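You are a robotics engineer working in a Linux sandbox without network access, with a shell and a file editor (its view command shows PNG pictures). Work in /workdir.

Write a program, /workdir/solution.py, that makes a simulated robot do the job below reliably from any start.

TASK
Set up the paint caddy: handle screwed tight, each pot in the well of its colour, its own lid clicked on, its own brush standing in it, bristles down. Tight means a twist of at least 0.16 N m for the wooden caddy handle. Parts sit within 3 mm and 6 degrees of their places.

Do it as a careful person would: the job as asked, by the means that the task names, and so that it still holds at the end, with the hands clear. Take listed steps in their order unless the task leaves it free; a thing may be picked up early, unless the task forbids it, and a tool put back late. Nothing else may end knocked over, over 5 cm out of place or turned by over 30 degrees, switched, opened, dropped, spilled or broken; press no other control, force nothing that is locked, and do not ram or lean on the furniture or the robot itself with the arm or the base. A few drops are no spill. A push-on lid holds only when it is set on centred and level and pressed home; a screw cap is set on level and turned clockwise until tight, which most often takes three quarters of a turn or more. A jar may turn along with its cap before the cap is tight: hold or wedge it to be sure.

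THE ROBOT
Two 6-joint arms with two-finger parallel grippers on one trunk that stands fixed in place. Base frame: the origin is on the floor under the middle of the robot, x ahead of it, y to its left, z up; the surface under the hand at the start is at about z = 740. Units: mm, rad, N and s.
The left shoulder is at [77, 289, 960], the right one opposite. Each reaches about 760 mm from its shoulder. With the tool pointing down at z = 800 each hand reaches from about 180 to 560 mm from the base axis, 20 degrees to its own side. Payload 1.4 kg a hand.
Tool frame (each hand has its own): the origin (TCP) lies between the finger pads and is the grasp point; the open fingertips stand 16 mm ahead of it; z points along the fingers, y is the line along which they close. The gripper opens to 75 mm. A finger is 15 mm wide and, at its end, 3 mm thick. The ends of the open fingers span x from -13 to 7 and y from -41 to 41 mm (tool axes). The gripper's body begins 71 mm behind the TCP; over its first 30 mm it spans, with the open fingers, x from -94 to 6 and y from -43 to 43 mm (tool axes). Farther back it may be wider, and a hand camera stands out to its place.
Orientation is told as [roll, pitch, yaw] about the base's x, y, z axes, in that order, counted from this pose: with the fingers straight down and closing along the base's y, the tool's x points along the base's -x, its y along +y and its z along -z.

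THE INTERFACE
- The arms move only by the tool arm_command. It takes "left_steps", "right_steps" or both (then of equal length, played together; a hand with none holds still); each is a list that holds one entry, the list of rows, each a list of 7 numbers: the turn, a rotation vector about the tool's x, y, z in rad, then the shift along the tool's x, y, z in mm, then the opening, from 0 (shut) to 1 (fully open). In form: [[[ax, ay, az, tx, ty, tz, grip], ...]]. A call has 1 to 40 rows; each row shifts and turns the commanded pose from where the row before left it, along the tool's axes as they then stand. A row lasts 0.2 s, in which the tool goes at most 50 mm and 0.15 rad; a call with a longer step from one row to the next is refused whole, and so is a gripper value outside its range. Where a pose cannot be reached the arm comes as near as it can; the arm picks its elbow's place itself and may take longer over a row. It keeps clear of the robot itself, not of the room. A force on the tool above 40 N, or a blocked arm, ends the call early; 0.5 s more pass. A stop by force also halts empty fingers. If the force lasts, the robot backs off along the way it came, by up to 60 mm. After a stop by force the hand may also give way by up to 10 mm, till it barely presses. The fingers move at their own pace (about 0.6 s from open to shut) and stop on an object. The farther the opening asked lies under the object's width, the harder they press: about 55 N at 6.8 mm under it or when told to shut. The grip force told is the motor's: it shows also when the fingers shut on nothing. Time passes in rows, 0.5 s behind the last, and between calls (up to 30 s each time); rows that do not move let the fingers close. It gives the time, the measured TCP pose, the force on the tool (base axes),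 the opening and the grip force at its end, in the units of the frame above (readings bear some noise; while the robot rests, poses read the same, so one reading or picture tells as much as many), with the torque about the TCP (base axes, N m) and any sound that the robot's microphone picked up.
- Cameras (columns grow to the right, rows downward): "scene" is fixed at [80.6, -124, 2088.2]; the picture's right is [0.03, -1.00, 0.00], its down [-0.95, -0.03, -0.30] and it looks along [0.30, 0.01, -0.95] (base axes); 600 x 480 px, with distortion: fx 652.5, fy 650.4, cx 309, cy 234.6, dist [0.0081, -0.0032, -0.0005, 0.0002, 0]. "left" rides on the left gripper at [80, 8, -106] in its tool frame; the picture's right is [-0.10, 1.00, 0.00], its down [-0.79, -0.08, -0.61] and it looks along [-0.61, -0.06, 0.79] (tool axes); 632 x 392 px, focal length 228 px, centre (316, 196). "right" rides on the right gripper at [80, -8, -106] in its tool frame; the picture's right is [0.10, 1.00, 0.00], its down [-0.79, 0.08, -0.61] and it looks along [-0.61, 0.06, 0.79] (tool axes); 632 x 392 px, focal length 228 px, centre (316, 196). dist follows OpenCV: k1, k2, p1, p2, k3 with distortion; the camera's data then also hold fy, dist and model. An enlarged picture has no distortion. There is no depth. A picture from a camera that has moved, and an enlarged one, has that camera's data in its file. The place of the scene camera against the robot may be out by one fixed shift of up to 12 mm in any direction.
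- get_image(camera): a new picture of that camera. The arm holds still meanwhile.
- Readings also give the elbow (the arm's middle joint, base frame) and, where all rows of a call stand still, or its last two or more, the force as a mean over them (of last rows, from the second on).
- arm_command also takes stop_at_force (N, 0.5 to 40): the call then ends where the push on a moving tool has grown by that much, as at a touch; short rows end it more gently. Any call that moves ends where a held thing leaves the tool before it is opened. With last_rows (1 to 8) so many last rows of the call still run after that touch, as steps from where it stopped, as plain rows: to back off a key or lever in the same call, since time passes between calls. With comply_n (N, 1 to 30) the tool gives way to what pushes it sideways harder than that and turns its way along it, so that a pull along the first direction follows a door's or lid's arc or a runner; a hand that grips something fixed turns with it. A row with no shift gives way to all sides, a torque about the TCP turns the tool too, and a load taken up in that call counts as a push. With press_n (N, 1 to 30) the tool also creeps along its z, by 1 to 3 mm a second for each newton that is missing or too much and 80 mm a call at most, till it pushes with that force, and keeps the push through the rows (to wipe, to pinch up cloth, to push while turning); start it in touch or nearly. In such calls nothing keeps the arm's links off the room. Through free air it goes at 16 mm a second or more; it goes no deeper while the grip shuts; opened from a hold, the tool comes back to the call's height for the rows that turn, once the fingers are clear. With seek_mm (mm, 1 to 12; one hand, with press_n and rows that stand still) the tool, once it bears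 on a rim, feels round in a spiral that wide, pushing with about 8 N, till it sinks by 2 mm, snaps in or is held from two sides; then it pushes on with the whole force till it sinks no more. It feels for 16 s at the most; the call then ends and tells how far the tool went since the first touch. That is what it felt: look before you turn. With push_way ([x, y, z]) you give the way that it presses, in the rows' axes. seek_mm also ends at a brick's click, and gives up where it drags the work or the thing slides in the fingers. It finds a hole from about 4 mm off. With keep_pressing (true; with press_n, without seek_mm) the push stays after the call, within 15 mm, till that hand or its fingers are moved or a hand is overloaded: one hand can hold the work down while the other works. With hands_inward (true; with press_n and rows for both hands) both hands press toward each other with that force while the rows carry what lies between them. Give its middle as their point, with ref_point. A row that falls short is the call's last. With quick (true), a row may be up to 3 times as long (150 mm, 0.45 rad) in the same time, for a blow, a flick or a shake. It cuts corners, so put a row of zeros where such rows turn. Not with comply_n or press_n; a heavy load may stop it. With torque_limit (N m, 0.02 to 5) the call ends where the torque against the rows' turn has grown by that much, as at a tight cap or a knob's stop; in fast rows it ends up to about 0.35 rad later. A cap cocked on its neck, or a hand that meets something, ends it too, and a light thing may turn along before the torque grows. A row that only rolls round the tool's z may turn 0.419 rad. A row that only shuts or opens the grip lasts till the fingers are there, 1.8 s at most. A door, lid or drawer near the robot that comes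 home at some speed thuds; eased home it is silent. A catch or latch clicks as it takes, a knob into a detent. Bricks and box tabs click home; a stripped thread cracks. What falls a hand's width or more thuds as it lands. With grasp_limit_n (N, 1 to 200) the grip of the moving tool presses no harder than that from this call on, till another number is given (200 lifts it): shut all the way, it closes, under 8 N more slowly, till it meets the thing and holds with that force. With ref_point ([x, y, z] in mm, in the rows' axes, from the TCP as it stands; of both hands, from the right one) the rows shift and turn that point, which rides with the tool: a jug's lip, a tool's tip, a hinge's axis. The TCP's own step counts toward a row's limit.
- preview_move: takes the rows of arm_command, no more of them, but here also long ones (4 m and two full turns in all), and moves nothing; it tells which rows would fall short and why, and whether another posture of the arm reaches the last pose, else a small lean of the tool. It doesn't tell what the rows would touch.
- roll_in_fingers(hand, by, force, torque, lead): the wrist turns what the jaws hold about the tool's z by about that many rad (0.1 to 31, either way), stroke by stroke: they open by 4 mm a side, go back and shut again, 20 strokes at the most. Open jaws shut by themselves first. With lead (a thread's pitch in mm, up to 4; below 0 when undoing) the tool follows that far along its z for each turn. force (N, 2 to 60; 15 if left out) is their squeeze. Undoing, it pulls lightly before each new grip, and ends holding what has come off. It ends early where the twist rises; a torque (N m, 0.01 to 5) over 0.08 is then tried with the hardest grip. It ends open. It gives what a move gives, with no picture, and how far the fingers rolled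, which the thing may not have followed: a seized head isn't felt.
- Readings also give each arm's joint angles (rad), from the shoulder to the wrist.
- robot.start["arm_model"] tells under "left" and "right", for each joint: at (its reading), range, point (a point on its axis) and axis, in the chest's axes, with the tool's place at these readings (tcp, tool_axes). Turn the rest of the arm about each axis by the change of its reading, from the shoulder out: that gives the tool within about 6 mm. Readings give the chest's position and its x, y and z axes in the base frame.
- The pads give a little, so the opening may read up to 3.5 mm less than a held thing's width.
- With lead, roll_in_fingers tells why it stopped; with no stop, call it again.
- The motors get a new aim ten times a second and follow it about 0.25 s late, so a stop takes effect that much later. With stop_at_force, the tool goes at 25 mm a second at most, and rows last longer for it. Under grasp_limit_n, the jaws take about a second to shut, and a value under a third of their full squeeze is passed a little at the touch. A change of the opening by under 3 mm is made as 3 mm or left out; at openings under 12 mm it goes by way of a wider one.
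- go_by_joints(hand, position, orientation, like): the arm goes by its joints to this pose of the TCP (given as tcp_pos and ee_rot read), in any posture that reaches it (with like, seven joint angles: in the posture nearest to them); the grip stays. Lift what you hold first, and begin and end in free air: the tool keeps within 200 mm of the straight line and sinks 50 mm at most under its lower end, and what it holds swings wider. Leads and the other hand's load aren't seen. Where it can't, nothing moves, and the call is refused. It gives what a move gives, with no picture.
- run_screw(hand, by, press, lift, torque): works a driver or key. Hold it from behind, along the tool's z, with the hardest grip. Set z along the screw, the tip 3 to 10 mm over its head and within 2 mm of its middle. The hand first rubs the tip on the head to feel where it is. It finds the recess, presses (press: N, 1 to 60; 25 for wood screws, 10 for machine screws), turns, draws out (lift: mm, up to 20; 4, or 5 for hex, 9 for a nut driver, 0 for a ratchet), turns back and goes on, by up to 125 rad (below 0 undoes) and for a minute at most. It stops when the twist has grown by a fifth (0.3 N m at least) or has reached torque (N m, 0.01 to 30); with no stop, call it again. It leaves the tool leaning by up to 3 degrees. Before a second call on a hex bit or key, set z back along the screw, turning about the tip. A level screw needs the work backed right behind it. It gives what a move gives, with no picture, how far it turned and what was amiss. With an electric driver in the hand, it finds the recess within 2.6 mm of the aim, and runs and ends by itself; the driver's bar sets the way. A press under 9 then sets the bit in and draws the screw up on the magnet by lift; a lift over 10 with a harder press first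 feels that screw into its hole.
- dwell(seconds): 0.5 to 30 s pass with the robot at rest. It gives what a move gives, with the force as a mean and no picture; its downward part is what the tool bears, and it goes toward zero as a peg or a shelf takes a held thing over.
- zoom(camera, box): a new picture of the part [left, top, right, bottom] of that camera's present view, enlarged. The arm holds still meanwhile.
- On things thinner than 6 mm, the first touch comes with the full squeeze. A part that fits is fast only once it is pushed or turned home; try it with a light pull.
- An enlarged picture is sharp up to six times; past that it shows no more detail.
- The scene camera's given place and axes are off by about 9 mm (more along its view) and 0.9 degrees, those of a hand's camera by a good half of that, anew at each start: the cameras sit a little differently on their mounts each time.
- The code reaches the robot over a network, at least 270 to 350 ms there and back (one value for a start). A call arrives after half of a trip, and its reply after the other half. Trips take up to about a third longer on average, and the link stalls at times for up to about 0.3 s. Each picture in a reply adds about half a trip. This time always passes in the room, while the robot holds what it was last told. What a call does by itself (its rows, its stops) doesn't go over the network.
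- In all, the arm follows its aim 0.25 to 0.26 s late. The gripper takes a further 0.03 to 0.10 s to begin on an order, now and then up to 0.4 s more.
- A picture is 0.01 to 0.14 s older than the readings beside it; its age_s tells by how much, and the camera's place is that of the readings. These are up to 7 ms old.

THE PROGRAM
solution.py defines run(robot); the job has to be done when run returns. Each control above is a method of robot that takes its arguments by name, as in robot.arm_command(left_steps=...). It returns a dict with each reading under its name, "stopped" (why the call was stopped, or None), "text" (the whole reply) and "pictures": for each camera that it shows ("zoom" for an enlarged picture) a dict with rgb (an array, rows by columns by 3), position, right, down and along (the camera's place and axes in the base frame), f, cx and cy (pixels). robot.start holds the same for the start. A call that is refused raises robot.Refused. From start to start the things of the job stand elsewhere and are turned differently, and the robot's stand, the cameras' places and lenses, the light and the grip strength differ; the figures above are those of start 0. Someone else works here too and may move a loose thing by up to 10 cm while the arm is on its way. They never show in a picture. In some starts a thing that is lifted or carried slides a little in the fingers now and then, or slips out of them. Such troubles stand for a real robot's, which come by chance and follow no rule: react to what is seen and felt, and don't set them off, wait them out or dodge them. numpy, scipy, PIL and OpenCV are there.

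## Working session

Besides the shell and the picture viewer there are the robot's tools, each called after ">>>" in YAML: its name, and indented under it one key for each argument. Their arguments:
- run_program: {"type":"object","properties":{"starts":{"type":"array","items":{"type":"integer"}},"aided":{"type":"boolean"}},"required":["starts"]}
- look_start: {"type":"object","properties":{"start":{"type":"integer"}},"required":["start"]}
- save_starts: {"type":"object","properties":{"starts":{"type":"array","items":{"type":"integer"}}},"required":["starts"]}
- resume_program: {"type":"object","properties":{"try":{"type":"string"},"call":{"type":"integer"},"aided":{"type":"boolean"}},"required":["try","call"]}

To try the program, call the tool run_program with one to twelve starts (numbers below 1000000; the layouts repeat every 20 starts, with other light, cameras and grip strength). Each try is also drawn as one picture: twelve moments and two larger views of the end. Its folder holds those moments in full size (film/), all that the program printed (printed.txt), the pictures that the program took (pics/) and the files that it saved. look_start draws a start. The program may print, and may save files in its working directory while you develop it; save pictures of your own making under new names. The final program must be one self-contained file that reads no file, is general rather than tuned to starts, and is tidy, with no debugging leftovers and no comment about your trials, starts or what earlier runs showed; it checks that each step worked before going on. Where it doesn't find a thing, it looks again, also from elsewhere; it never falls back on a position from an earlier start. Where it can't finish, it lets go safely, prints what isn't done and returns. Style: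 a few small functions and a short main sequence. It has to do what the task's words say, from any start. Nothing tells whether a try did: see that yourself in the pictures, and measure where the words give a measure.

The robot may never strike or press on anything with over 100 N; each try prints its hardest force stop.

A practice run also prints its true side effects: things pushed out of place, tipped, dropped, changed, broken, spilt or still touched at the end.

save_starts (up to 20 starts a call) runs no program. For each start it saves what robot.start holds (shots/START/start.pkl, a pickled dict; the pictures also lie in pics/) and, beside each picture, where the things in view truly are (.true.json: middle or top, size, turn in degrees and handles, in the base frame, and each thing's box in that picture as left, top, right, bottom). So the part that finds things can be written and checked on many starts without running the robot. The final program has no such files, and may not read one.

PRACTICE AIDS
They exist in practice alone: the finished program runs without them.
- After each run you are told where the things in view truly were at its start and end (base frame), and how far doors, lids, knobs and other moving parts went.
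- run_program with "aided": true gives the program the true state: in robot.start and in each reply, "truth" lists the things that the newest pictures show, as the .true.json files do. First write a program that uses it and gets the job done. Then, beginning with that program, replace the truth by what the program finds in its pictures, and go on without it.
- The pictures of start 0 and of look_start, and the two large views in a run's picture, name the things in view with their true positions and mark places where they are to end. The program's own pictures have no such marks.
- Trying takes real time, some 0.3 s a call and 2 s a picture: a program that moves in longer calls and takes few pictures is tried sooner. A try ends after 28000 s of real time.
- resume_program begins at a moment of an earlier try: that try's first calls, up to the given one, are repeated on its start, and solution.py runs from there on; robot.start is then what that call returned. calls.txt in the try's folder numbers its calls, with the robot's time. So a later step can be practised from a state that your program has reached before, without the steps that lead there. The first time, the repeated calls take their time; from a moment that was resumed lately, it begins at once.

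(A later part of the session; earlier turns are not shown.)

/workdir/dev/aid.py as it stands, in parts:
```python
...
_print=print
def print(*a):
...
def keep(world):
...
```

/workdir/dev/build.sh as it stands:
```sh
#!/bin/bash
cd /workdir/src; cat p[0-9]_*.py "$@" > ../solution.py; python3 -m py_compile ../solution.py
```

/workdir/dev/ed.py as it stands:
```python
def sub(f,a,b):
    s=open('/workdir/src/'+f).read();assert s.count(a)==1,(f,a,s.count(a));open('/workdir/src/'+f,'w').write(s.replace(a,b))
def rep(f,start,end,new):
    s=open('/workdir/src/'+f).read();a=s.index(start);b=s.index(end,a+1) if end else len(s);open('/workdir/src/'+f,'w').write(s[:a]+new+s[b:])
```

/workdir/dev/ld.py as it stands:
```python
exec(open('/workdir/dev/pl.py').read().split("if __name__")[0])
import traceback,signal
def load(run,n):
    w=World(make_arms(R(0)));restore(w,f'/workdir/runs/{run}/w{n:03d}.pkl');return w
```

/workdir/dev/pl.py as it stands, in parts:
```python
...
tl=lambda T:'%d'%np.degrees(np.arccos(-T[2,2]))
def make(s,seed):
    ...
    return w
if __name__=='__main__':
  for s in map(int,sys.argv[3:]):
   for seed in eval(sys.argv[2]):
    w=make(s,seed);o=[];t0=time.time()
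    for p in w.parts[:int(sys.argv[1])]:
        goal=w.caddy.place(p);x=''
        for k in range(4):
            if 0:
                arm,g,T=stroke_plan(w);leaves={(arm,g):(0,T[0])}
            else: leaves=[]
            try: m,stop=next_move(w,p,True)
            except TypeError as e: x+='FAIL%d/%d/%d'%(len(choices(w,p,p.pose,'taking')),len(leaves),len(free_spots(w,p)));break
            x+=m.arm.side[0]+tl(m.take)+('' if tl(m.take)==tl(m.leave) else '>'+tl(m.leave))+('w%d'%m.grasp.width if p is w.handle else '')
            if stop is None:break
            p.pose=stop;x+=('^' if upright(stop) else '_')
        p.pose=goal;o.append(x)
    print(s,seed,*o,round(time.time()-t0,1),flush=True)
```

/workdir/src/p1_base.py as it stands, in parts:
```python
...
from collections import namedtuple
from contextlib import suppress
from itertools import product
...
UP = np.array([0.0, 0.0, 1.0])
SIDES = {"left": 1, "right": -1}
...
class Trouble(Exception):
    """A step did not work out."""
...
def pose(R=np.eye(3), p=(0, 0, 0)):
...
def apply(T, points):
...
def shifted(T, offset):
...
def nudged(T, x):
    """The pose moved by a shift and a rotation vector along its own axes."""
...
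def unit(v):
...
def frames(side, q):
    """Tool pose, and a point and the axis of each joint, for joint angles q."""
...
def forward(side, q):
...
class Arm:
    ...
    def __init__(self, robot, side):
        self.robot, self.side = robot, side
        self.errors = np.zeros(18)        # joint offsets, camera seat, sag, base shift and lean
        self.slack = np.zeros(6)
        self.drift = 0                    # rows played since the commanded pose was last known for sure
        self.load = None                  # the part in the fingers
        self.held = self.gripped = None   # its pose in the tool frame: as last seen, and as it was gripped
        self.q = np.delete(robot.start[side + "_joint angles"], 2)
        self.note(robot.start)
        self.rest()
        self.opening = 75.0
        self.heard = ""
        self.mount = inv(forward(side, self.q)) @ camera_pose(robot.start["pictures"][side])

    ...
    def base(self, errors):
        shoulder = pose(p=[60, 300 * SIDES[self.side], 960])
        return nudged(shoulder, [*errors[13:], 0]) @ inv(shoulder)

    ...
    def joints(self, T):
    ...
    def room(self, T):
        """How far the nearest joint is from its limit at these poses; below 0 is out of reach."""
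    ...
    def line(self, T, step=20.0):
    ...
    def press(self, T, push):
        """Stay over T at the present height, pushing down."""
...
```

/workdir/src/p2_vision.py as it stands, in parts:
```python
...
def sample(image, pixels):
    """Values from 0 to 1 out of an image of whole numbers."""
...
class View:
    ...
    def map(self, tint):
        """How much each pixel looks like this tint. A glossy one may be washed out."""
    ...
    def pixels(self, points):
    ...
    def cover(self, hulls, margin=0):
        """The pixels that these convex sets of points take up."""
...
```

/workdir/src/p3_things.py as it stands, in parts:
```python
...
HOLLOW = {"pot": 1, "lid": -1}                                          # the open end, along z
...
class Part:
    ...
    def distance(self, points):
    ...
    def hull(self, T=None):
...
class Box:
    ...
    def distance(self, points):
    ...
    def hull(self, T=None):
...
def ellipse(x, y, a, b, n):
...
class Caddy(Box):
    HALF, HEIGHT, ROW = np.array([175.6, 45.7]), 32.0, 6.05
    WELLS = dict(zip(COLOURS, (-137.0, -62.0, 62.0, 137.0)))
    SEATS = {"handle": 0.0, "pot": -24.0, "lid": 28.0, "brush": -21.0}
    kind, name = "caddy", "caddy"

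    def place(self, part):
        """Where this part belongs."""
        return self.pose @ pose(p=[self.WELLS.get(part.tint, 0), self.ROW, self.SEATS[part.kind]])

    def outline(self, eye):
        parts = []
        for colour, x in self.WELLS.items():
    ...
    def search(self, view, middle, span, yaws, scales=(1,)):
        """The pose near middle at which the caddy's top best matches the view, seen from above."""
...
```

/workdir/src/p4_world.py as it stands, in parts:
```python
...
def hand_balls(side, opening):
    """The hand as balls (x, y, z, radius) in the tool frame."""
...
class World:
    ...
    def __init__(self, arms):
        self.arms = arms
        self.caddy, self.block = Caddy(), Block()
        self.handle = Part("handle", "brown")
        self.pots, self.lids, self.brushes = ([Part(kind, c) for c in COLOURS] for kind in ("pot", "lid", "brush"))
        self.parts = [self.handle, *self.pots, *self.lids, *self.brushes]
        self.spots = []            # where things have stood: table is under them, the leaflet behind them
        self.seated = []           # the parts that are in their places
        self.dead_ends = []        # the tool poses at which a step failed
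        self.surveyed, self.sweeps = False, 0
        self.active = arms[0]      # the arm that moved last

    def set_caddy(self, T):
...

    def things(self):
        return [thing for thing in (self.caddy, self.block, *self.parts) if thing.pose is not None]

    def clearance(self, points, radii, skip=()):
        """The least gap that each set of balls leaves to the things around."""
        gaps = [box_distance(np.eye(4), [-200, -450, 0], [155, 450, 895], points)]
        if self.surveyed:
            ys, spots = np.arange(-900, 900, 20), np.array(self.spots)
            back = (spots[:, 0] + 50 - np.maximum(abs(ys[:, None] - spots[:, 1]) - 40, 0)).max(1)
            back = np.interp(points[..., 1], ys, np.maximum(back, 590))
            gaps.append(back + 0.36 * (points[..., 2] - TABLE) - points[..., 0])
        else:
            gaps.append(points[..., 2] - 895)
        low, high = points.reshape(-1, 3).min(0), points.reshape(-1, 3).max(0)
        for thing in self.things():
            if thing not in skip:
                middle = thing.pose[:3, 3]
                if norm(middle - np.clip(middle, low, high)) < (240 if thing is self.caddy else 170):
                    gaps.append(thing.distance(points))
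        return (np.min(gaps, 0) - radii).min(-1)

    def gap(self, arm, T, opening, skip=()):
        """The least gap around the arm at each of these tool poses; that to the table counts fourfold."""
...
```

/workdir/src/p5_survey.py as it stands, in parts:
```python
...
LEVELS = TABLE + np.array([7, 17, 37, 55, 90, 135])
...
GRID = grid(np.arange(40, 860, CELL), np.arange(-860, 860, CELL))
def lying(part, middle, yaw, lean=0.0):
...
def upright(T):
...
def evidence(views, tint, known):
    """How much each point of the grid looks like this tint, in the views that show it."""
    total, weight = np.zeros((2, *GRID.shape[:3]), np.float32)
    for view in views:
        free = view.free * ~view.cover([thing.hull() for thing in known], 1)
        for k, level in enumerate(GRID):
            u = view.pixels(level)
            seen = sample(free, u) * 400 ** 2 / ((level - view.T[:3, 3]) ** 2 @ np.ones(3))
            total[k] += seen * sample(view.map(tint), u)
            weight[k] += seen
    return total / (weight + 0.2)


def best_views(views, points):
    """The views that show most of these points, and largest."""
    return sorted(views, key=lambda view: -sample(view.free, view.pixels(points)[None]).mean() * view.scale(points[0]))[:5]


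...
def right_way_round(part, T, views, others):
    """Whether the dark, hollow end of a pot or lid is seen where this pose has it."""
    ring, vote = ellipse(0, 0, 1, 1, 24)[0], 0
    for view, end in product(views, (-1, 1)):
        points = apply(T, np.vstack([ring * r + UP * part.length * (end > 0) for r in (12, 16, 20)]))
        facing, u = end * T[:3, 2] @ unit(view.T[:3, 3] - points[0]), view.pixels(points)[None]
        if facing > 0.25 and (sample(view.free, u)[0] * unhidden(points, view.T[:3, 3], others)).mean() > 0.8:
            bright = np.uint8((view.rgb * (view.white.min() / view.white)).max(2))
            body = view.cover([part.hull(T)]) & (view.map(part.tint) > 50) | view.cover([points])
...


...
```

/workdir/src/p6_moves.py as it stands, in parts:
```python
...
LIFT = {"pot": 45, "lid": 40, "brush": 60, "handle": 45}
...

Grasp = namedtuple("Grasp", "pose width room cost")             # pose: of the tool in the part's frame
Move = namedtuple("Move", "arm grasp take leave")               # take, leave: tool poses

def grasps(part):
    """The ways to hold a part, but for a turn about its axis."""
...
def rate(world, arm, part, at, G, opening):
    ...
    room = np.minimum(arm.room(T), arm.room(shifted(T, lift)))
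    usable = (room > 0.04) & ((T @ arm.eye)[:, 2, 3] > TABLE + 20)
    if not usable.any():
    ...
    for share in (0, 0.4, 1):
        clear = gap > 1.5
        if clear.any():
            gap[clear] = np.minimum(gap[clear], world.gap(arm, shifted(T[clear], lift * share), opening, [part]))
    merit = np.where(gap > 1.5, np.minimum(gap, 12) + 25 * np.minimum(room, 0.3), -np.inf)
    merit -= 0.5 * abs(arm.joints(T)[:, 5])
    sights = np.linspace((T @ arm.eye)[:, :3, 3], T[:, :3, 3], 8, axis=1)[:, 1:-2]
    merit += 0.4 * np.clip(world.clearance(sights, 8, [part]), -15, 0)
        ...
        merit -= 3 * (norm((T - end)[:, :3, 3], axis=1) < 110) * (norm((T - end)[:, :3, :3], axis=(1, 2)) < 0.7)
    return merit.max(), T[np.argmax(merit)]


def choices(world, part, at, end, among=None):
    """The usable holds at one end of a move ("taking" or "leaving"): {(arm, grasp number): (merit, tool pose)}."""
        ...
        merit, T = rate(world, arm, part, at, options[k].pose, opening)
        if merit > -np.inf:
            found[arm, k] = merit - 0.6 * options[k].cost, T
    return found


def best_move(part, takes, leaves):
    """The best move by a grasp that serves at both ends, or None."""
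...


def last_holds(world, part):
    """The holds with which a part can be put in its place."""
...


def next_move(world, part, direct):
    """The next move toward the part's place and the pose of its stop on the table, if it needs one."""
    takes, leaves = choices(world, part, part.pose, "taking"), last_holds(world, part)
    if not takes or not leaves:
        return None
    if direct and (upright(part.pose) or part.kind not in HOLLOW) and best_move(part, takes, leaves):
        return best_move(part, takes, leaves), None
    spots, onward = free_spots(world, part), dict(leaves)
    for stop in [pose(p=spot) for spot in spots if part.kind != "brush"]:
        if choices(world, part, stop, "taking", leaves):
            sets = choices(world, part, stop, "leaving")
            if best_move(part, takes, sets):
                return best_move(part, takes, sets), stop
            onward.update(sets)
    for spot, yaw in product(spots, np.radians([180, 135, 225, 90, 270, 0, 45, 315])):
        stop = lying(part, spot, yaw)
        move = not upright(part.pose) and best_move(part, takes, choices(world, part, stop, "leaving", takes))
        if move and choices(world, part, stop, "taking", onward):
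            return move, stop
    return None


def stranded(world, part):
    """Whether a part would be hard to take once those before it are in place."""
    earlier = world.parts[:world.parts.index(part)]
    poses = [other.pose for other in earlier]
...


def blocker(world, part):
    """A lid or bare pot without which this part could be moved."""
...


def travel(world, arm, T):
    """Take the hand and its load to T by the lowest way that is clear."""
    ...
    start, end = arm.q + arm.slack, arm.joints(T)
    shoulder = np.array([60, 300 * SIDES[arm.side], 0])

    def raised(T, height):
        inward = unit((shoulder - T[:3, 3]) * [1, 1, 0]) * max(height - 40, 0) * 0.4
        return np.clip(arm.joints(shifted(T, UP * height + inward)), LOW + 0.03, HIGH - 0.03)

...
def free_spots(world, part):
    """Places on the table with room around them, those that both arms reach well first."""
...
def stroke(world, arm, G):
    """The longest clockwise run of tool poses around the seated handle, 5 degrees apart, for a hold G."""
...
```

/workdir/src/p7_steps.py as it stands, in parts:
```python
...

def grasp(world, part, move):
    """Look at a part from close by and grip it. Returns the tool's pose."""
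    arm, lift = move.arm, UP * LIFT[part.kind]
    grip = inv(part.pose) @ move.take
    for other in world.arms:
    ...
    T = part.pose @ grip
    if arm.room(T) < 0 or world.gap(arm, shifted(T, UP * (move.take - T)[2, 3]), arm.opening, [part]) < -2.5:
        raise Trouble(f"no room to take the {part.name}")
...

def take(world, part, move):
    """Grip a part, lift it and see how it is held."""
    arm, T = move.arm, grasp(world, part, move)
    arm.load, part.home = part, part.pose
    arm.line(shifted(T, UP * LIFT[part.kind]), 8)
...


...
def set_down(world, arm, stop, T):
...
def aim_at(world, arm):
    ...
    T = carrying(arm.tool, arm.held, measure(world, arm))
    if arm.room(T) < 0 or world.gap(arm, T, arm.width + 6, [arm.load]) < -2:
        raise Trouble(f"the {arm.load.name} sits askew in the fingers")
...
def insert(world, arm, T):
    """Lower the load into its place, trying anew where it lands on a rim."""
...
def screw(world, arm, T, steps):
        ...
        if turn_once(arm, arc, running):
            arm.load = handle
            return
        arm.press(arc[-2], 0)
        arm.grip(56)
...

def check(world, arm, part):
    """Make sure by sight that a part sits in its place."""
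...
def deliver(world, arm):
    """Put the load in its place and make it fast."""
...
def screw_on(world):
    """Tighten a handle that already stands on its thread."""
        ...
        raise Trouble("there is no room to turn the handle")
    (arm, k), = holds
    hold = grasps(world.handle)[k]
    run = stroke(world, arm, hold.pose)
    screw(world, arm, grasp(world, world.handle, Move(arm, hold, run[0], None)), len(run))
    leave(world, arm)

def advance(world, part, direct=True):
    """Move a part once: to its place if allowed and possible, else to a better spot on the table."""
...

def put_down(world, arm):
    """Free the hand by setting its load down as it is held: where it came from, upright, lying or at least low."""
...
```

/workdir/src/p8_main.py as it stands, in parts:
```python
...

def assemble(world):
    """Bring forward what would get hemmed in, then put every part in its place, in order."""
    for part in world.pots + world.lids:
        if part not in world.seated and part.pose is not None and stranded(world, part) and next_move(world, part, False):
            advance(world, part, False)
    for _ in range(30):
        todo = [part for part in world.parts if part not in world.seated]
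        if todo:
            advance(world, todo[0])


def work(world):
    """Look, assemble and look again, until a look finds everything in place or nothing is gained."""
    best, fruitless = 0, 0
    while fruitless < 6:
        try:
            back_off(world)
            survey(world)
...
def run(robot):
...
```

View /workdir/dev/v.png

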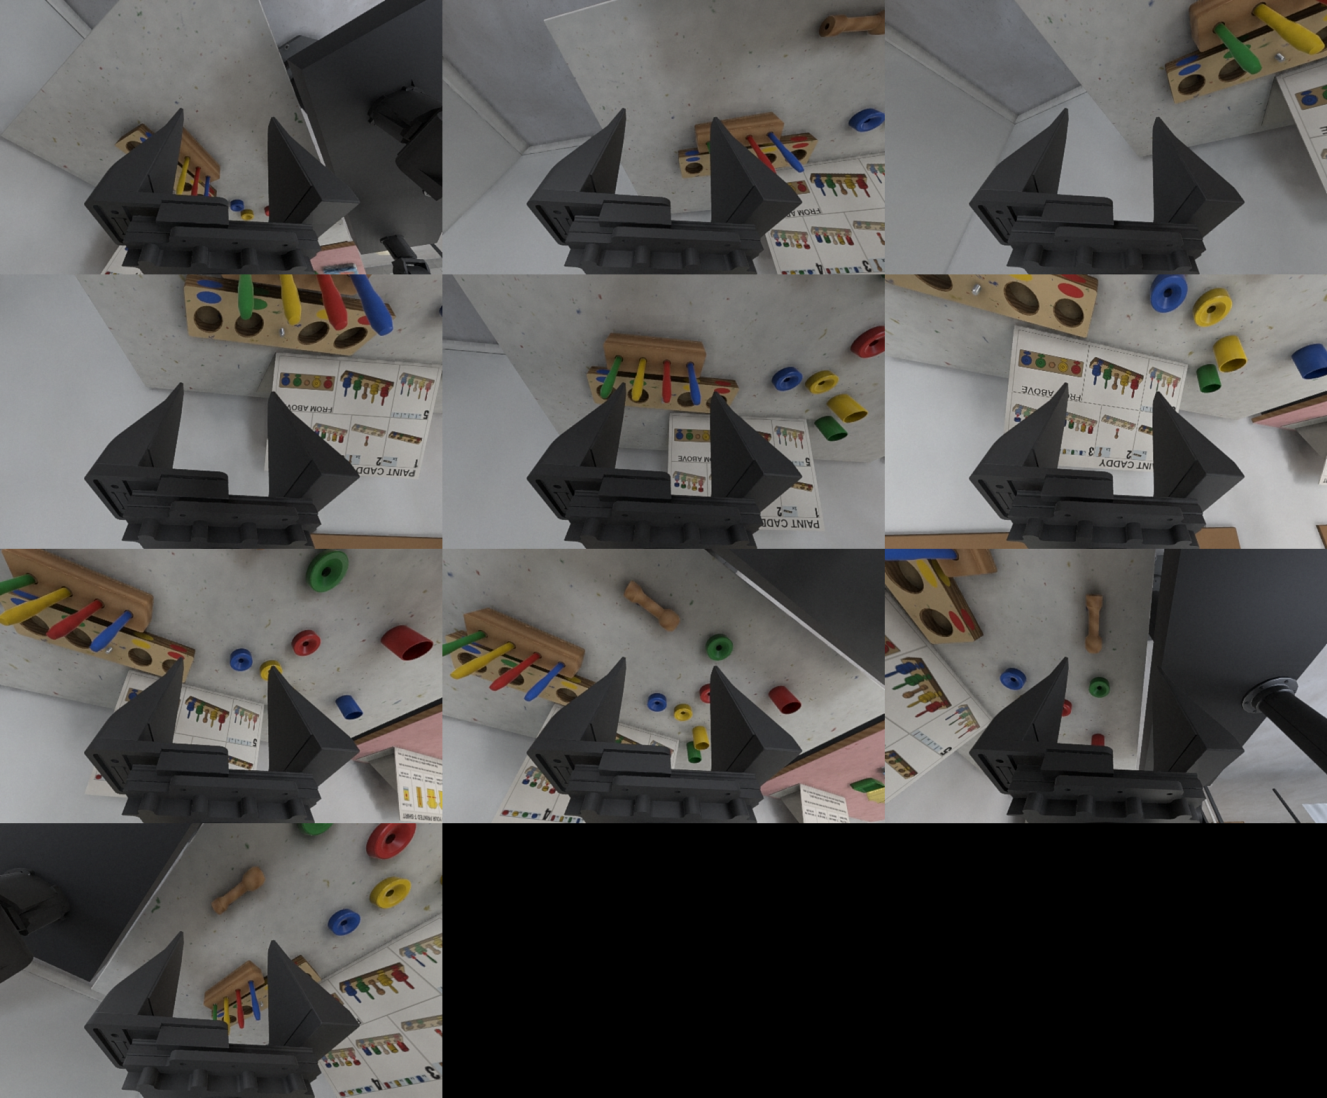

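```bash
cd /workdir; python3 - <<'E'
import sys;sys.path.insert(0,'dev')
from ed import *
f='p5_survey.py'
rep(f,'    total, weight = np.zeros','def best_views','''    total, weight = np.zeros((2, *GRID.shape[:3]), np.float32)
    for k, level in enumerate(GRID):
        hulls = [thing.hull() for thing in known if thing.tint == tint or thing.hull()[:, 2].max() > LEVELS[k]]
        for view in views:
            u = view.pixels(level)
            seen = sample(view.free * ~view.cover(hulls, 1), u) * 400 ** 2 / ((level - view.T[:3, 3]) ** 2 @ np.ones(3))
            total[k] += seen * sample(view.map(tint), u)
            weight[k] += seen
    return total / (weight + 0.2)


''')
sub(f,'''    """Whether the dark, hollow end of a pot or lid is seen where this pose has it."""
    ring, vote = ellipse(0, 0, 1, 1, 24)[0], 0
''','''    """Whether the dark, hollow end of a pot or lid is where this pose has it. A lid on edge leans away from it."""
    ring, vote = ellipse(0, 0, 1, 1, 24)[0], -3 * T[2, 2] * (part.kind == "lid" and abs(T[2, 2]) < 0.5)
''')
sub('p3_things.py','''kind, name = "caddy", "caddy"''','''kind, tint, name = "caddy", "brown", "caddy"''')
f='p6_moves.py'
sub(f,'''    usable = (room > 0.04) &''','''    usable = (room > 0) &''')
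sub(f,'''        clear = gap > 1.5
''','''        clear = gap > -3
''')
sub(f,'''    merit = np.where(gap > 1.5, np.minimum(gap, 12) + 25 * np.minimum(room, 0.3), -np.inf)
    merit -= 0.5 * abs(arm.joints(T)[:, 5])
''','''    merit = np.where(gap > -3, np.minimum(gap, 12) + 25 * np.minimum(room, 0.3), -np.inf)
    merit -= 0.5 * abs(arm.joints(T)[:, 5]) + CRAMPED * ((gap < 1.5) | (room < 0.04))
''')
sub(f,'''    return merit.max(), T[np.argmax(merit)]''','''    return merit.max(), T[np.argmax(merit)] if merit.max() > -np.inf else None''')
sub(f,'''        if merit > -np.inf:
            found''','''        if merit > (-np.inf if world.bold else -CRAMPED / 2):
            found''')
sub(f,'''Grasp = namedtuple''','''CRAMPED = 100                  # merit lost by a pose with next to no room, which is used only if there is no other way

Grasp = namedtuple''')
rep(f,'def last_holds','def next_move','''def overhang(arm, T):
    """How far the fingers reach out from the wrist, which limits how hard they can press down."""
    return norm((T[:3, 3] - frames(arm.side, arm.joints(T))[1][3])[:2])


def last_holds(world, part):
    """The holds with which a part can be put in its place."""
    if part is world.handle:
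        runs = {(arm, k): (stroke(world, arm, grasp.pose), grasp.cost)
                for arm, (k, grasp) in product(world.arms, enumerate(grasps(part))) if grasp.width > 30}
        holds = {key: (min(len(run), 20) - 2 * cost, run[0]) for key, (run, cost) in runs.items() if len(run)}
        return dict(sorted(holds.items(), key=lambda item: -item[1][0])[:20 if world.bold else 1])
    holds = choices(world, part, world.caddy.place(part), "leaving")
    if part.kind != "lid" or not holds or world.bold:
        return holds
    spans = {key: overhang(key[0], T) for key, (_, T) in holds.items()}
    return {key: holds[key] for key in holds if spans[key] < max(110, min(spans.values()) + 10)}


''')
rep(f,'def next_move','def stranded','''def next_move(world, part, direct):
    """The next move toward the part's place: straight there, or by a stop on the table, upright or lying."""
    takes, leaves = choices(world, part, part.pose, "taking"), last_holds(world, part)
    if not takes or not leaves:
        return None
    if direct and (upright(part.pose) or part.kind not in HOLLOW) and best_move(part, takes, leaves, None):
        return best_move(part, takes, leaves, None)
    spots, onward = free_spots(world, part), dict(leaves)
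    for stop in [pose(p=spot) for spot in spots if part.kind != "brush"]:
        if choices(world, part, stop, "taking", leaves):
            sets = choices(world, part, stop, "leaving")
            if best_move(part, takes, sets, stop):
                return best_move(part, takes, sets, stop)
            onward.update(sets)
    if upright(part.pose) and part.kind != "brush":
        return None
    for spot, yaw in product(spots, np.radians([180, 135, 225, 90, 270, 0, 45, 315])):
        stop = lying(part, spot, yaw)
        move = best_move(part, takes, choices(world, part, stop, "leaving", takes), stop)
        if move and choices(world, part, stop, "taking", onward):
            return move
    return None


''')
rep(f,'def best_move','def overhang','''def best_move(part, takes, leaves, stop):
    """The best move by a grasp that serves at both ends, or None."""
    both = {key: (takes[key][0], leaves[key][0]) for key in takes if key in leaves}
    if not both:
        return None
    key = max(both, key=lambda key: min(both[key]) + 0.3 * sum(both[key]))
    return Move(part, key[0], grasps(part)[key[1]], takes[key][1], leaves[key][1], stop)


''')
sub(f,'''Move = namedtuple("Move", "arm grasp take leave")               # take, leave: tool poses''',
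'''Move = namedtuple("Move", "part arm grasp take leave stop")     # take, leave: tool poses; stop: where on the table''')
rep(f,'def blocker','def travel','''def clearing_move(world, part, kinds):
    """A move of something of these kinds that stands in this part's way, or None."""
    fixed = [part] + [thing for lid, pot in zip(world.lids, world.pots) if lid in world.seated for thing in (lid, pot)]
    fixed += [brush for brush in world.brushes if brush in world.seated]
    movable = [other for other in world.things() if other.kind in kinds and other not in fixed]
    ends = np.array([part.pose[:3, 3], world.caddy.place(part)[:3, 3]])
    movable = sorted(movable, key=lambda other: other.distance(ends).min())[:4]
    for group in [[other] for other in movable] + [movable]:
        with world.supposing({other: None for other in group}):
            helps = next_move(world, part, True)
        for other in group if helps else []:
            move = next_move(world, other, False)
            if move:
                return move
    return None


def plan(world, part):
    """The move to make for this part: its own or a clearing one, with good room if that can be had."""
    if part.pose is None:
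        raise Trouble(f"the {part.name} is not to be seen")
    for world.bold, kinds in ((False, HOLLOW), (True, (*HOLLOW, "brush"))):
        move = next_move(world, part, True) or clearing_move(world, part, kinds)
        if move:
            return move
    raise Trouble(f"there is no way to move the {part.name}")


''')
rep(f,'    earlier = world.parts','def clearing_move','''    with world.supposing({other: world.caddy.place(other) for other in world.parts[:world.parts.index(part)]}):
        return len(choices(world, part, part.pose, "taking")) < 2


''')
f='p4_world.py'
sub(f,'''        self.surveyed, self.sweeps''','''        self.bold = False          # whether cramped poses will do
        self.surveyed, self.sweeps''')
sub(f,'''    def things(self):''','''    @contextmanager
    def supposing(self, poses):
        """Put things elsewhere, or away, for a while."""
        real = {thing: thing.pose for thing in poses}
        for thing in poses:
            thing.pose = poses[thing]
        yield
        for thing in poses:
            thing.pose = real[thing]

    def things(self):''')
sub('p1_base.py','from contextlib import suppress','from contextlib import contextmanager, suppress')
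f='p7_steps.py'
sub(f,'''def grasp(world, part, move):
    """Look at a part from close by and grip it. Returns the tool's pose."""
    arm, lift = move.arm, UP * LIFT[part.kind]
''','''def grasp(world, move):
    """Look at a part from close by and grip it. Returns the tool's pose."""
    part, arm, lift = move.part, move.arm, UP * LIFT[move.part.kind]
''')
sub(f,'''arm.room(T) < 0 or world.gap(arm, shifted(T, UP * (move.take - T)[2, 3]), arm.opening, [part]) < -2.5:''','''arm.room(T) < -0.04 or world.gap(arm, shifted(T, UP * (move.take - T)[2, 3]), arm.opening, [part]) < -5:''')
sub(f,'''def take(world, part, move):
    """Grip a part, lift it and see how it is held."""
    arm, T = move.arm, grasp(world, part, move)
''','''def take(world, move):
    """Grip a part, lift it and see how it is held."""
    part, arm, T = move.part, move.arm, grasp(world, move)
''')
sub(f,'''arm.room(T) < 0 or world.gap(arm, T, arm.width + 6, [arm.load]) < -2:''','''arm.room(T) < -0.04 or world.gap(arm, T, arm.width + 6, [arm.load]) < -4:''')
sub(f,'''    (arm, k), = holds
''','''    arm, k = next(iter(holds))
''')
sub(f,'''grasp(world, world.handle, Move(arm, hold, run[0], None))''','''grasp(world, Move(world.handle, arm, hold, run[0], None, None))''')
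rep(f,'def advance','def put_down','''def carry_out(world, move):
    keep(world)  # DEV
    print('=====', move.part.name, move.arm.side, 'tilt', np.degrees(np.arccos(-move.take[2, 2])).round(), 'stop', move.stop if move.stop is None else move.stop[:3, 3], 'BOLD' * world.bold)  # DEV
    if move.part in world.seated:
        world.seated.remove(move.part)
    take(world, move)
    if move.stop is None:
        deliver(world, move.arm)
    else:
        set_down(world, move.arm, move.stop, move.leave)


''')
f='p8_main.py'
rep(f,'def assemble','def work','''def assemble(world):
    """Bring forward what would get hemmed in, then put every part in its place, in order."""
    world.bold, handle = False, world.handle
    for part in world.pots + world.lids:
        if part not in world.seated and part.pose is not None and stranded(world, part):
            move = next_move(world, part, False)
            if move:
                carry_out(world, move)
    if handle not in world.seated and handle.pose is not None and world.caddy.distance(handle.pose[:3, 3]) < 12 and upright(handle.pose):
        screw_on(world)
    for _ in range(30):
        todo = [part for part in world.parts if part not in world.seated]
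        if todo:
            carry_out(world, plan(world, todo[0]))


''')
sub(f,'fruitless < 6','fruitless < 10')
E
python3 dev/sv.py '036_start76/views745' '036_start68/views100' '037_start9*/views09*'
```

```text
036_start76 745 21s seated 7 missing [] odd [('green lid', array([335.,  97., 768.]), np.float64(-0.1))]
      locate green lid [(0.46, 80, 0.2), (0.14, 52, 0.13)]
      locate green lid [(0.46, 80, 0.2), (0.14, 52, 0.13)]
036_start68 100 20s seated 0 missing [] odd []
      locate yellow lid [(0.81, 288, 0.77), (0.24, 58, 0.15), (0.19, 46, 0.12), (0.18, 102, 0.26), (0.16, 50, 0.13)]
037_start90 98 20s seated 0 missing [] odd []
037_start93 98 19s seated 0 missing [] odd []
      locate red brush [(0.67, 404, 0.72), (0.23, 38, 0.11), (0.21, 11, 0.03), (0.21, 16, 0.05), (0.2, 98, 0.16)]
      locate yellow brush [(0.82, 428, 0.79), (0.25, 81, 0.18), (0.21, 156, 0.26), (0.2, 155, 0.27), (0.17, 57, 0.12)]
      locate green brush [(0.82, 355, 0.71), (0.27, 56, 0.11), (0.26, 41, 0.08), (0.21, 123, 0.21), (0.2, 107, 0.18)]
      locate blue brush [(0.83, 387, 0.67), (0.18, 104, 0.18), (0.16, 116, 0.2)]
037_start97 98 18s seated 0 missing [] odd []
037_start98 97 18s seated 0 missing [] odd []
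      locate red brush [(0.76, 415, 0.76), (0.25, 62, 0.16), (0.19, 108, 0.19), (0.18, 139, 0.24), (0.14, 30, 0.08)]
037_start99 98 18s seated 0 missing [] odd []
```

```bash
cd /workdir; grep -h -A0 "robot's bo" runs/0[23]*/replies.txt | cut -c1-260 | sort | uniq -c | sort -rn | head; grep -l "robot's bo" runs/*/replies.txt; cat dev/rp.py; python3 dev/rp.py 037_start99 left 99 103;  python3 dev/rp.py 037_start99 left 152 159; grep -A14 '^#101 ' runs/037_start99/replies.txt | cut -c1-300
```

```text
      4 --
      1 right hand out of reach, approached as far as the arm can: row 5 (row 5: the arm would meet the robot's body; short by 16.0 mm and 0.052 rad)
      1 left hand out of reach, approached as far as the arm can: row 6 (row 6: the arm would meet the robot's body; short by 3.0 mm and 0.0 rad)
      1 left hand out of reach, approached as far as the arm can: row 3 (row 3: the arm would meet the robot's body; short by 6.0 mm and 0.017 rad)
      1 left hand out of reach, approached as far as the arm can: row 17 (row 17: the arm would meet the robot's body; short by 8.0 mm and 0.017 rad)
      1 left hand out of reach, approached as far as the arm can: row 1 (row 1: the arm would meet the robot's body; short by 23.0 mm and 0.07 rad)
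runs/011_start7/replies.txt
runs/029_start69/replies.txt
runs/035_start55/replies.txt
runs/037_start99/replies.txt
import sys,glob
d=glob.glob('/workdir/runs/'+sys.argv[1]+'*')[0];side=sys.argv[2]
rep={int(b.split(' ')[0]):b for b in ('\n'+open(d+'/replies.txt').read()).split('\n#')[1:]}
for n in range(int(sys.argv[3]),int(sys.argv[4])+1):
    L=rep[n].split('\n')
    if 'zoom' in L[0] or 'get_image' in L[0]: continue
    print(L[0][:60],*[l.replace(side+'_','').replace('joint angles','q').replace('contact_force','F') for l in L[1:] if l and not l.startswith(('left','right','chest','stops so')) or l.startswith(side) and any(k in l for k in ('tcp_pos','joint angles','contact_force','hand','width'))])
99 go_by_joints {'hand': 'left', 'position': [231.6999999999 clock: 235.4 tcp_pos: [233.0, 510.8, 1048.5] F: [-0.1, 0.2, 0.4] width: 75.2 q: [-0.88, -0.131, 0.0, 1.672, 1.241, 1.534, -0.162]
100 arm_command {'left_steps': 40} clock: 244.5 tcp_pos: [351.1, -141.8, 849.9] F: [-1.8, 2.1, -1.3] width: 59.2 q: [1.1, 0.967, 0.0, 0.951, 1.101, 1.665, -1.785]
101 arm_command {'left_steps': 5} clock: 246.1 tcp_pos: [265.0, -200.7, 812.9] F: [-0.8, 2.9, 0.7] width: 59.2 q: [1.29, 1.07, 0.0, 0.904, 1.075, 1.679, -1.939] left hand out of reach, approached as far as the arm can: row 3 (row 3: the arm would meet the robot's body; short by 6.0 mm and 0.017 rad)
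103 arm_command {'left_steps': 2} clock: 248.6 tcp_pos: [265.8, -202.4, 813.3] F: [-0.2, 2.2, 0.8] width: 70.0 q: [1.292, 1.072, 0.0, 0.904, 1.07, 1.681, -1.953]
152 arm_command {'left_steps': 40} clock: 401.8 tcp_pos: [263.8, -171.9, 817.0] F: [-0.4, -0.9, 0.3] width: 30.0 q: [1.136, 0.606, 0.0, 1.995, -0.148, 1.243, -1.876]
153 arm_command {'left_steps': 3} clock: 403.0 tcp_pos: [261.6, -178.0, 820.4] F: [0.6, 1.4, 1.0] width: 30.0 q: [1.143, 0.611, 0.0, 1.995, -0.175, 1.239, -1.901] left hand out of reach, approached as far as the arm can: row 1 (row 1: the arm would meet the robot's body; short by 23.0 mm and 0.07 rad)
155 arm_command {'left_steps': 8} clock: 406.7 tcp_pos: [260.9, -179.4, 809.0] F: [-0.4, 1.0, 0.9] width: 30.0 q: [1.14, 0.646, 0.0, 1.986, -0.192, 1.222, -1.895]
157 arm_command {'left_steps': 8} clock: 409.8 tcp_pos: [259.5, -177.5, 788.2] F: [0.5, -0.5, 0.2] width: 30.0 q: [1.14, 0.7, 0.0, 1.997, -0.253, 1.218, -1.894] left hand out of reach, approached as far as the arm can: row 6 (row 6: the arm would meet the robot's body; short by 3.0 mm and 0.0 rad)
158 arm_command {'left_steps': 11} clock: 413.1 tcp_pos: [262.1, -184.0, 783.5] F: [0.7, 2.3, 1.5] width: 30.0 q: [1.14, 0.733, 0.0, 1.981, -0.29, 1.218, -1.892]
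159 arm_command {'left_steps': 11} clock: 416.3 tcp_pos: [263.8, -181.3, 782.0] F: [0.0, -0.3, 2.2] width: 30.0 q: [1.134, 0.733, 0.0, 1.988, -0.298, 1.216, -1.89]
#101 arm_command {'left_steps': 5}
clock: 246.1
left_tcp_pos: [265.0, -200.7, 812.9]
left_ee_rot: [0.047, 0.133, 3.061]
left_contact_force: [-0.8, 2.9, 0.7]
left_ft_torque: [0.01, 0.02, 0.0]
left_width: 59.2
left_gripper_force: 0.0
left_joint angles: [1.29, 1.07, 0.0, 0.904, 1.075, 1.679, -1.939]
left_elbow: [130.0, 58.0, 1087.0]
left hand out of reach, approached as far as the arm can: row 3 (row 3: the arm would meet the robot's body; short by 6.0 mm and 0.017 rad)
right_tcp_pos: [245.3, -491.5, 1040.6]
right_ee_rot: [0.019, -0.274, -0.604]
right_contact_force: [0.3, 0.4, 0.1]
right_ft_torque: [0.02, 0.01, -0.04]
```

```bash
cd /workdir; cat > /tmp/t.py <<'E'
exec(open('/workdir/dev/ld.py').read())
print=_print
import re
rows=[]
for f in sorted(glob.glob('/workdir/runs/0*/replies.txt')):
    for b in ('\n'+open(f).read()).split('\n#')[1:]:
        m=re.match(r"\d+ arm_command \{'(left|right)",b)
        if not m: continue
        s=m[1];q=np.delete(eval(re.search(s+r'_joint angles: (.*)',b)[1]),2)
        rows.append((s,q,"robot's bo" in b,f[14:26]+' '+b[:4]))
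for s in SIDES:
    Q=np.array([r[1] for r in rows if r[0]==s]);bad=np.array([r[2] for r in rows if r[0]==s]);nm=[r[3] for r in rows if r[0]==s]
    T,P,A=frames(s,Q)
    body=apply(T,[[-94,45,-66],[-94,-45,-66],[-94,45,-170],[-94,-45,-170],[89,9,-118]])
    cam=body[:,4]
    for i in np.flatnonzero(bad): print('BAD',nm[i],Q[i],'elbow',P[i,2],'j4',P[i,3],'wrist',P[i,4],'cam',cam[i],'tcp',T[i,:3,3])
    for name,v in (('cam',cam),('wrist',P[:,4]),('j4',P[:,3]),('elbow',P[:,2])):
        ok=np.flatnonzero(~bad&(v[:,1]*SIDES[s]<200));o=ok[np.argsort(v[ok,0])[:5]]
        print(s,name,*[v[i].round() for i in o])
E
python3 /tmp/t.py
```

```text
BAD 035_start55/ 26 a [ 0.7  0.1  2.6 -0.2  1.4  0.1] elbow [  91.6  273.  1223.1] j4 [ 213.2  169.1 1028.1] wrist [246.4 140.8 968.2] cam [182.2 188.1 851. ] tcp [276.6  81.8 809.5]
BAD 037_start99/ 101  [ 1.3  1.1  0.9  1.1  1.7 -1.9] elbow [ 129.7   58.3 1086.8] j4 [ 198.7 -180.9 1045.8] wrist [ 200.6 -187.4  972.1] cam [ 337.5 -209.7  942.5] tcp [ 265.5 -200.6  813.4]
BAD 037_start99/ 153  [ 1.1  0.6  2.  -0.2  1.2 -1.9] elbow [ 131.1  144.  1176.2] j4 [204.4 -16.7 996.2] wrist [224.4 -60.6 940.1] cam [ 355.3 -105.4  908.8] tcp [ 261.7 -178.   819.9]
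BAD 037_start99/ 157  [ 1.1  0.7  2.  -0.3  1.2 -1.9] elbow [ 139.4  127.3 1161.9] j4 [206.  -17.7 966.5] wrist [225.8 -60.9 909.8] cam [ 355.6 -106.2  875.1] tcp [ 259.4 -177.7  788.2]
left cam [161.  99. 976.] [162. 100. 976.] [165.  62. 988.] [ 165.   31. 1048.] [168. 151. 975.]
left wrist [ 145.   96. 1109.] [ 147.  193. 1109.] [ 148.  192. 1109.] [ 148.  193. 1111.] [ 153.  124. 1118.]
left j4 [ 125.  143. 1163.] [ 140.  197. 1191.] [ 143.  142. 1190.] [ 144.  142. 1190.] [ 144.  141. 1188.]
left elbow [  94.  155. 1190.] [  94.  154. 1190.] [  95.  148. 1187.] [  99.  182. 1202.] [ 119.  157. 1187.]
BAD 011_start7/r 30 a [ 0.5  0.5  2.4 -0.2  1.6  0. ] elbow [ 177.2 -233.4 1197.7] j4 [ 289.1 -169.7  980.8] wrist [ 321.4 -151.4  916.8] cam [ 237.5 -187.3  808.3] tcp [ 361.2 -129.5  750.9]
BAD 029_start69/ 175  [ 0.8  0.4  2.4 -0.2  1.7  1. ] elbow [ 142.3 -211.1 1203.9] j4 [ 242.3 -103.   999.1] wrist [272.  -70.9 939.4] cam [177.2 -10.9 852.8] tcp [309.9   2.5 788.5]
right cam [155.  24. 992.] [156.  25. 995.] [156.  24. 992.] [157. -48. 981.] [163. -92. 971.]
right wrist [ 195. -124. 1131.] [ 195. -124. 1132.] [ 195. -124. 1132.] [ 196. -154. 1119.] [ 203. -169. 1119.]
right j4 [ 169. -183. 1181.] [ 170. -199. 1178.] [ 172. -195. 1156.] [ 177. -199. 1163.] [ 179. -146. 1200.]
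right elbow [ 115. -137. 1176.] [ 115. -137. 1176.] [ 118. -196. 1205.] [ 119. -193. 1203.] [ 120. -147. 1181.]
```

View /workdir/start0/pics/000_scene.png

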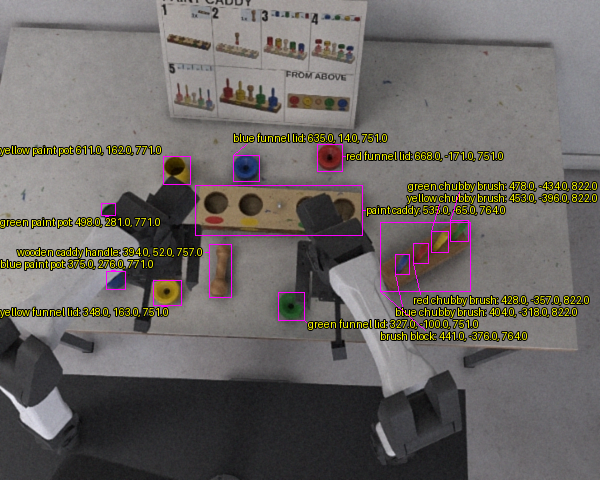

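```bash
cd /workdir; cat >> /tmp/t.py <<'E'
print('----')
for s in SIDES:
    Q=np.array([r[1] for r in rows if r[0]==s]);bad=np.array([r[2] for r in rows if r[0]==s]);nm=[r[3] for r in rows if r[0]==s]
    T=forward(s,Q);B=hand_balls(s,50);P=apply(T,B[:,:3]);x=np.where(P[...,2]-B[:,3]<930,P[...,0]-B[:,3],999);k=x.argmin(1);m=x.min(1)
    for i in np.argsort(m)[:22]: print(s,'BAD' if bad[i] else '   ',nm[i],m[i].round(),P[i,k[i]].round(),B[k[i]])
E
python3 /tmp/t.py | sed -n '/----/,$p'
```

```text
----
left     033_start55/ 59 a 154.0 [179. 475. 780.] [  89.    9. -118.   25.]
left     037_start99/ 103  154.0 [ 168. -224.  882.] [-84.  35. -80.  14.]
left BAD 037_start99/ 101  155.0 [ 169. -224.  883.] [-84.  35. -80.  14.]
left     033_start55/ 57 a 156.0 [181. 474. 807.] [  89.    9. -118.   25.]
left     033_start55/ 61 a 156.0 [181. 478. 771.] [  89.    9. -118.   25.]
left     033_start55/ 60 a 156.0 [181. 477. 771.] [  89.    9. -118.   25.]
left     033_start55/ 66 a 156.0 [181. 480. 812.] [  89.    9. -118.   25.]
left     033_start55/ 64 a 156.0 [181. 480. 810.] [  89.    9. -118.   25.]
left     033_start55/ 63 a 157.0 [182. 479. 771.] [  89.    9. -118.   25.]
left     033_start55/ 62 a 157.0 [182. 479. 771.] [  89.    9. -118.   25.]
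left     037_start99/ 104  157.0 [ 171. -223.  928.] [-84.  35. -80.  14.]
left BAD 035_start55/ 26 a 157.0 [182. 188. 851.] [  89.    9. -118.   25.]
left     033_start55/ 67 a 158.0 [183. 480. 856.] [  89.    9. -118.   25.]
left     030_start55/ 511  161.0 [186. 321. 929.] [  89.    9. -118.   25.]
left     029_start55/ 111  161.0 [195. -73. 872.] [ -44.    0. -170.   34.]
left     029_start55/ 595  161.0 [186. 318. 888.] [  89.    9. -118.   25.]
left     029_start55/ 110  161.0 [195. -72. 878.] [ -44.    0. -170.   34.]
left     035_start55/ 30 a 162.0 [187. 184. 823.] [  89.    9. -118.   25.]
left     035_start55/ 33 a 162.0 [187. 182. 810.] [  89.    9. -118.   25.]
left     035_start55/ 32 a 162.0 [187. 182. 811.] [  89.    9. -118.   25.]
left     036_start74/ 440  162.0 [187. 293. 916.] [  89.    9. -118.   25.]
left     035_start55/ 31 a 162.0 [187. 182. 810.] [  89.    9. -118.   25.]
right BAD 029_start69/ 175  151.0 [176. -27. 845.] [  89.   -9. -118.   25.]
right     029_start69/ 177  152.0 [177. -27. 853.] [  89.   -9. -118.   25.]
right     029_start69/ 176  154.0 [179. -23. 844.] [  89.   -9. -118.   25.]
right     029_start69/ 178  155.0 [180. -30. 869.] [  89.   -9. -118.   25.]
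right     029_start69/ 179  155.0 [180. -30. 869.] [  89.   -9. -118.   25.]
right     021_start22/ 264  156.0 [ 181. -456.  954.] [  89.   -9. -118.   25.]
right     021_start43/ 268  159.0 [ 184. -457.  953.] [  89.   -9. -118.   25.]
right     021_start22/ 268  160.0 [ 185. -457.  953.] [  89.   -9. -118.   25.]
right     037_start99/ 643  164.0 [ 189. -255.  857.] [  89.   -9. -118.   25.]
right     037_start99/ 644  164.0 [ 189. -255.  857.] [  89.   -9. -118.   25.]
right     021_start22/ 267  164.0 [ 189. -459.  955.] [  89.   -9. -118.   25.]
right     037_start99/ 638  165.0 [ 190. -259.  898.] [  89.   -9. -118.   25.]
right     037_start99/ 642  165.0 [ 190. -255.  868.] [  89.   -9. -118.   25.]
right     037_start99/ 640  165.0 [ 190. -255.  886.] [  89.   -9. -118.   25.]
right     029_start66/ 408  165.0 [190. -97. 816.] [  89.   -9. -118.   25.]
right     029_start66/ 410  165.0 [190. -94. 808.] [  89.   -9. -118.   25.]
right     021_start43/ 267  165.0 [ 190. -458.  955.] [  89.   -9. -118.   25.]
right     037_start99/ 645  166.0 [ 191. -253.  894.] [  89.   -9. -118.   25.]
right     029_start66/ 412  166.0 [191. -96. 787.] [  89.   -9. -118.   25.]
right     030_start66/ 404  167.0 [192. -96. 775.] [  89.   -9. -118.   25.]
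right     030_start66/ 405  167.0 [192. -95. 775.] [  89.   -9. -118.   25.]
right     030_start66/ 401  167.0 [192. -95. 807.] [  89.   -9. -118.   25.]
```

```bash
cd /workdir; sed -i 's/\[155, 450, 895\]/[170, 450, 895]/' src/p4_world.py; python3 - <<'E'
s=open('/workdir/dev/pl.py').read()
s=s[:s.index("if __name__")]+'''if __name__=='__main__':
  for s in map(int,sys.argv[3:]):
   for seed in eval(sys.argv[2]):
    w=make(s,seed);o=[];t0=time.time()
    far=np.min([norm(np.array([w.caddy.place(p)[:2,3] for p in w.pots])-[60,300*k],axis=1) for k in (1,-1)],0).max()
    def do(m):
        o.append(m.part.tint[0]+m.part.kind[0].upper()+m.arm.side[0]+tl(m.take)+('' if m.stop is None else '^' if upright(m.stop) else '_')+'!'*w.bold)
        if m.part in w.seated: w.seated.remove(m.part)
        if m.stop is None: w.seated.append(m.part);m.part.pose=w.caddy.place(m.part)
        else: m.part.pose=m.stop
    carry_out=lambda w,m:do(m)
    w.parts=w.parts[:int(sys.argv[1])]
    try: assemble(w)
    except Trouble as e: o.append('FAIL '+str(e))
    _print(s,seed,round(far),*o,round(time.time()-t0,1),flush=True)
'''
open('/workdir/dev/pl.py','w').write(s)
s=open('/workdir/dev/ld.py').read();print(s)
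E
(python3 dev/pl.py 13 '[1]' 0 1 2 3 4 5 6 7 8 9 & python3 dev/pl.py 13 '[1]' 10 11 12 13 14 15 16 17 18 19; wait) 2>&1 | sort -n
```

```text
exec(open('/workdir/dev/pl.py').read().split("if __name__")[0])
import traceback,signal
def load(run,n):
    w=World(make_arms(R(0)));restore(w,f'/workdir/runs/{run}/w{n:03d}.pkl');return w

0 1 569 bLl37^ bHl35^ bHr29 rPl22 yPl37 gPl59 bPr52 rLr45^ rLl22 yLl29 gLr22 bLr15 rBr52 yBr37 gBr29 bBr22 50.5
1 1 461 bHl36_ bHr23^ bHl15 rPl22 yPl29 gPr37 bPl29 rLl15 yLl15 gLr22 bLr15 rBr45 yBr29 gBr22 bBr22 51.7
2 1 500 bHl35^ bHl15 rPl7 yPl7 gPl52 bPl29 rLl15 yLl15 gLr22 bLr29 rBr52 yBr45 gBr29 bBr22 48.2
3 1 519 bHr22^ bHl22 rPl15 yPl29 gPr29 bPl37 rLl15 yLl15 gLr22 bLr22 rBr75 yBr45 gBr29 bBr22 49.4
4 1 490 bHr37^ bHl22 rPl7 yPl0 gPl59 bPr37 rLl15 yLl29 gLr15 bLr15 rBr52 yBr37 gBr22 bBr22 43.3
5 1 505 bHr12^ bHl15 rPl22 yPl59 gPl0 bPl0 rLr29 yLl15 gLr15^ gLl15 bLl29 rBr22 yBr29 gBr45 bBr52 45.8
6 1 641 bHr17_ bHr14^ bHr52 rPl15^ rPr37 yPl15^ yPr59 gPl22^ gPr52 bPr52 rLl45^ rLr37 yLr37 gLr45 bLr45 rBr52 yBr45 gBr52 bBr52 76.1
7 1 502 bHr39_ bHl14^ bHr15 rPl7 yPl29 gPr45 bPr37 rLr29 yLl15 gLr15 bLr15 rBr37 yBr29 gBr22 bBr22 68.0
8 1 531 bHr20^ bHr22 rPr45 yPr52 gPl29^ gPr37 bPl15^ bPr22 rLr22 yLr29 gLr22 bLr22 rBr29 yBr29 gBr29 bBr29 65.4
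9 1 525 bHr9_ bHl16^ bHl22 rPl0 yPl7 gPl59 bPl37 rLl22 yLl29 gLr22 bLl15^ bLr15 rBr75 yBr52 gBr45 bBr45 61.8
10 1 505 bHr30^ bHl15 rPl15 yPl45 gPl7 bPl29 rLr29^ rLl15 yLl15 gLl7 bLl22 rBr75 yBr52 gBr37 bBr29 50.3
11 1 470 bHr26^ bHl15 rPl7 yPl0 gPr45 bPl22 rLr29^ rLl15 yLl15 gLr15 bLr15 rBr67 yBr37 gBr22 bBr15 52.6
12 1 535 bPl45^ bHl23^ bHl37 rPl15 yPl29 gPl52 bPr15 rLl15 yLl22 gLr22 bLr15 rBr59 yBr45 gBr29 bBr29 49.7
13 1 597 bHr22^ bHl22 rPr37 yPl52 gPl37 bPl0 rLr29 yLl22 gLl15 bLl15 rBr75 yBr45 gBr45 bBr52 49.8
14 1 421 bHr35^ bHl15 rPl15 yPl29 gPl45 bPl0 rLl29 yLl14 gLl0 bLl15 rBl29 yBl45 gBr52 bBl22 44.4
15 1 473 bHl28^ bHl15 rPl0 yPl0 gPl0 bPl15 rLl15 yLl15 gLl15 bLl14 rBl52 yBl59 gBr37 bBr29 49.1
16 1 513 bLl37^ bHr35^ bHl15 rPl7 yPl0 gPl45 bPl22 rLl29 yLl15 gLr29 bLr15 rBr67 yBr59 gBr37 bBr29 60.0
17 1 514 bHr20^ bHl15 rPl7 yPl29 gPl45 bPl29 rLl15 yLl15 gLr22 bLr15 rBr59 yBr45 gBr29 bBr22 61.1
18 1 487 bHl22^ bHl15 rPl22 yPl7 gPl29 bPl0 rLl22 yLl14 gLl15 bLl29 rBr29 yBr29 gBr52 bBl45 59.9
19 1 501 bHr1_ bHl19^ bHl15 rPl15 yPl29 gPl14 bPr7 rLl15 yLl15 gLr15 bLl22 rBr67 yBr45 gBr29 bBr22 68.9
```

```bash
cd /workdir; python3 - <<'E'
import sys;sys.path.insert(0,'dev')
from ed import *
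f='p7_steps.py'
sub(f,'''def check(world''','''def draw_near(world, arm):
    """Pull a far caddy a little nearer by its tight handle, so that its lids can be reached and pressed."""
    caddy, T = world.caddy, arm.tool
    way = max((min(((hand.shoulder - caddy.place(pot)[:3, 3]) * [1, 1, 0] for hand in world.arms), key=norm)
               for pot in world.pots), key=norm)
    others = np.vstack([thing.hull() for thing in world.things() if thing not in (caddy, world.handle)])
    for pull in np.outer((40, 30, 20), unit(way)) if norm(way) > 605 else []:
        goal = shifted(T, pull)
        if (caddy.distance(others - pull).min() > 3 and arm.room(goal) > 0.04
                and world.gap(arm, goal, 60, [caddy, world.handle]) > 3):
            arm.press(T, 0)
            arm.line(shifted(goal, UP * 3), 2)
            print('drawn', pull, (arm.tool - T)[:3, 3], arm.force)  # DEV
            world.set_caddy(shifted(caddy.pose, (arm.tool - T)[:3, 3] * [1, 1, 0]))
            return


def check(world''')
sub(f,'''            arm.load = handle
            return
''','''            draw_near(world, arm)
            arm.load = handle
            return
''')
sub('p1_base.py','''        self.robot, self.side = robot, side
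''','''        self.robot, self.side = robot, side
        self.shoulder = np.array([60.0, 300.0 * SIDES[side], 960.0])
''')
sub('p1_base.py','''        shoulder = pose(p=[60, 300 * SIDES[self.side], 960])
        return nudged(shoulder, [*errors[13:], 0]) @ inv(shoulder)''','''        return nudged(pose(p=self.shoulder), [*errors[13:], 0]) @ pose(p=-self.shoulder)''')
sub('p6_moves.py','''    shoulder = np.array([60, 300 * SIDES[arm.side], 0])
''','')
sub('p6_moves.py','unit((shoulder - T','unit((arm.shoulder - T')
E
dev/build.sh ../dev/aid.py
```

```text
(no output)
```

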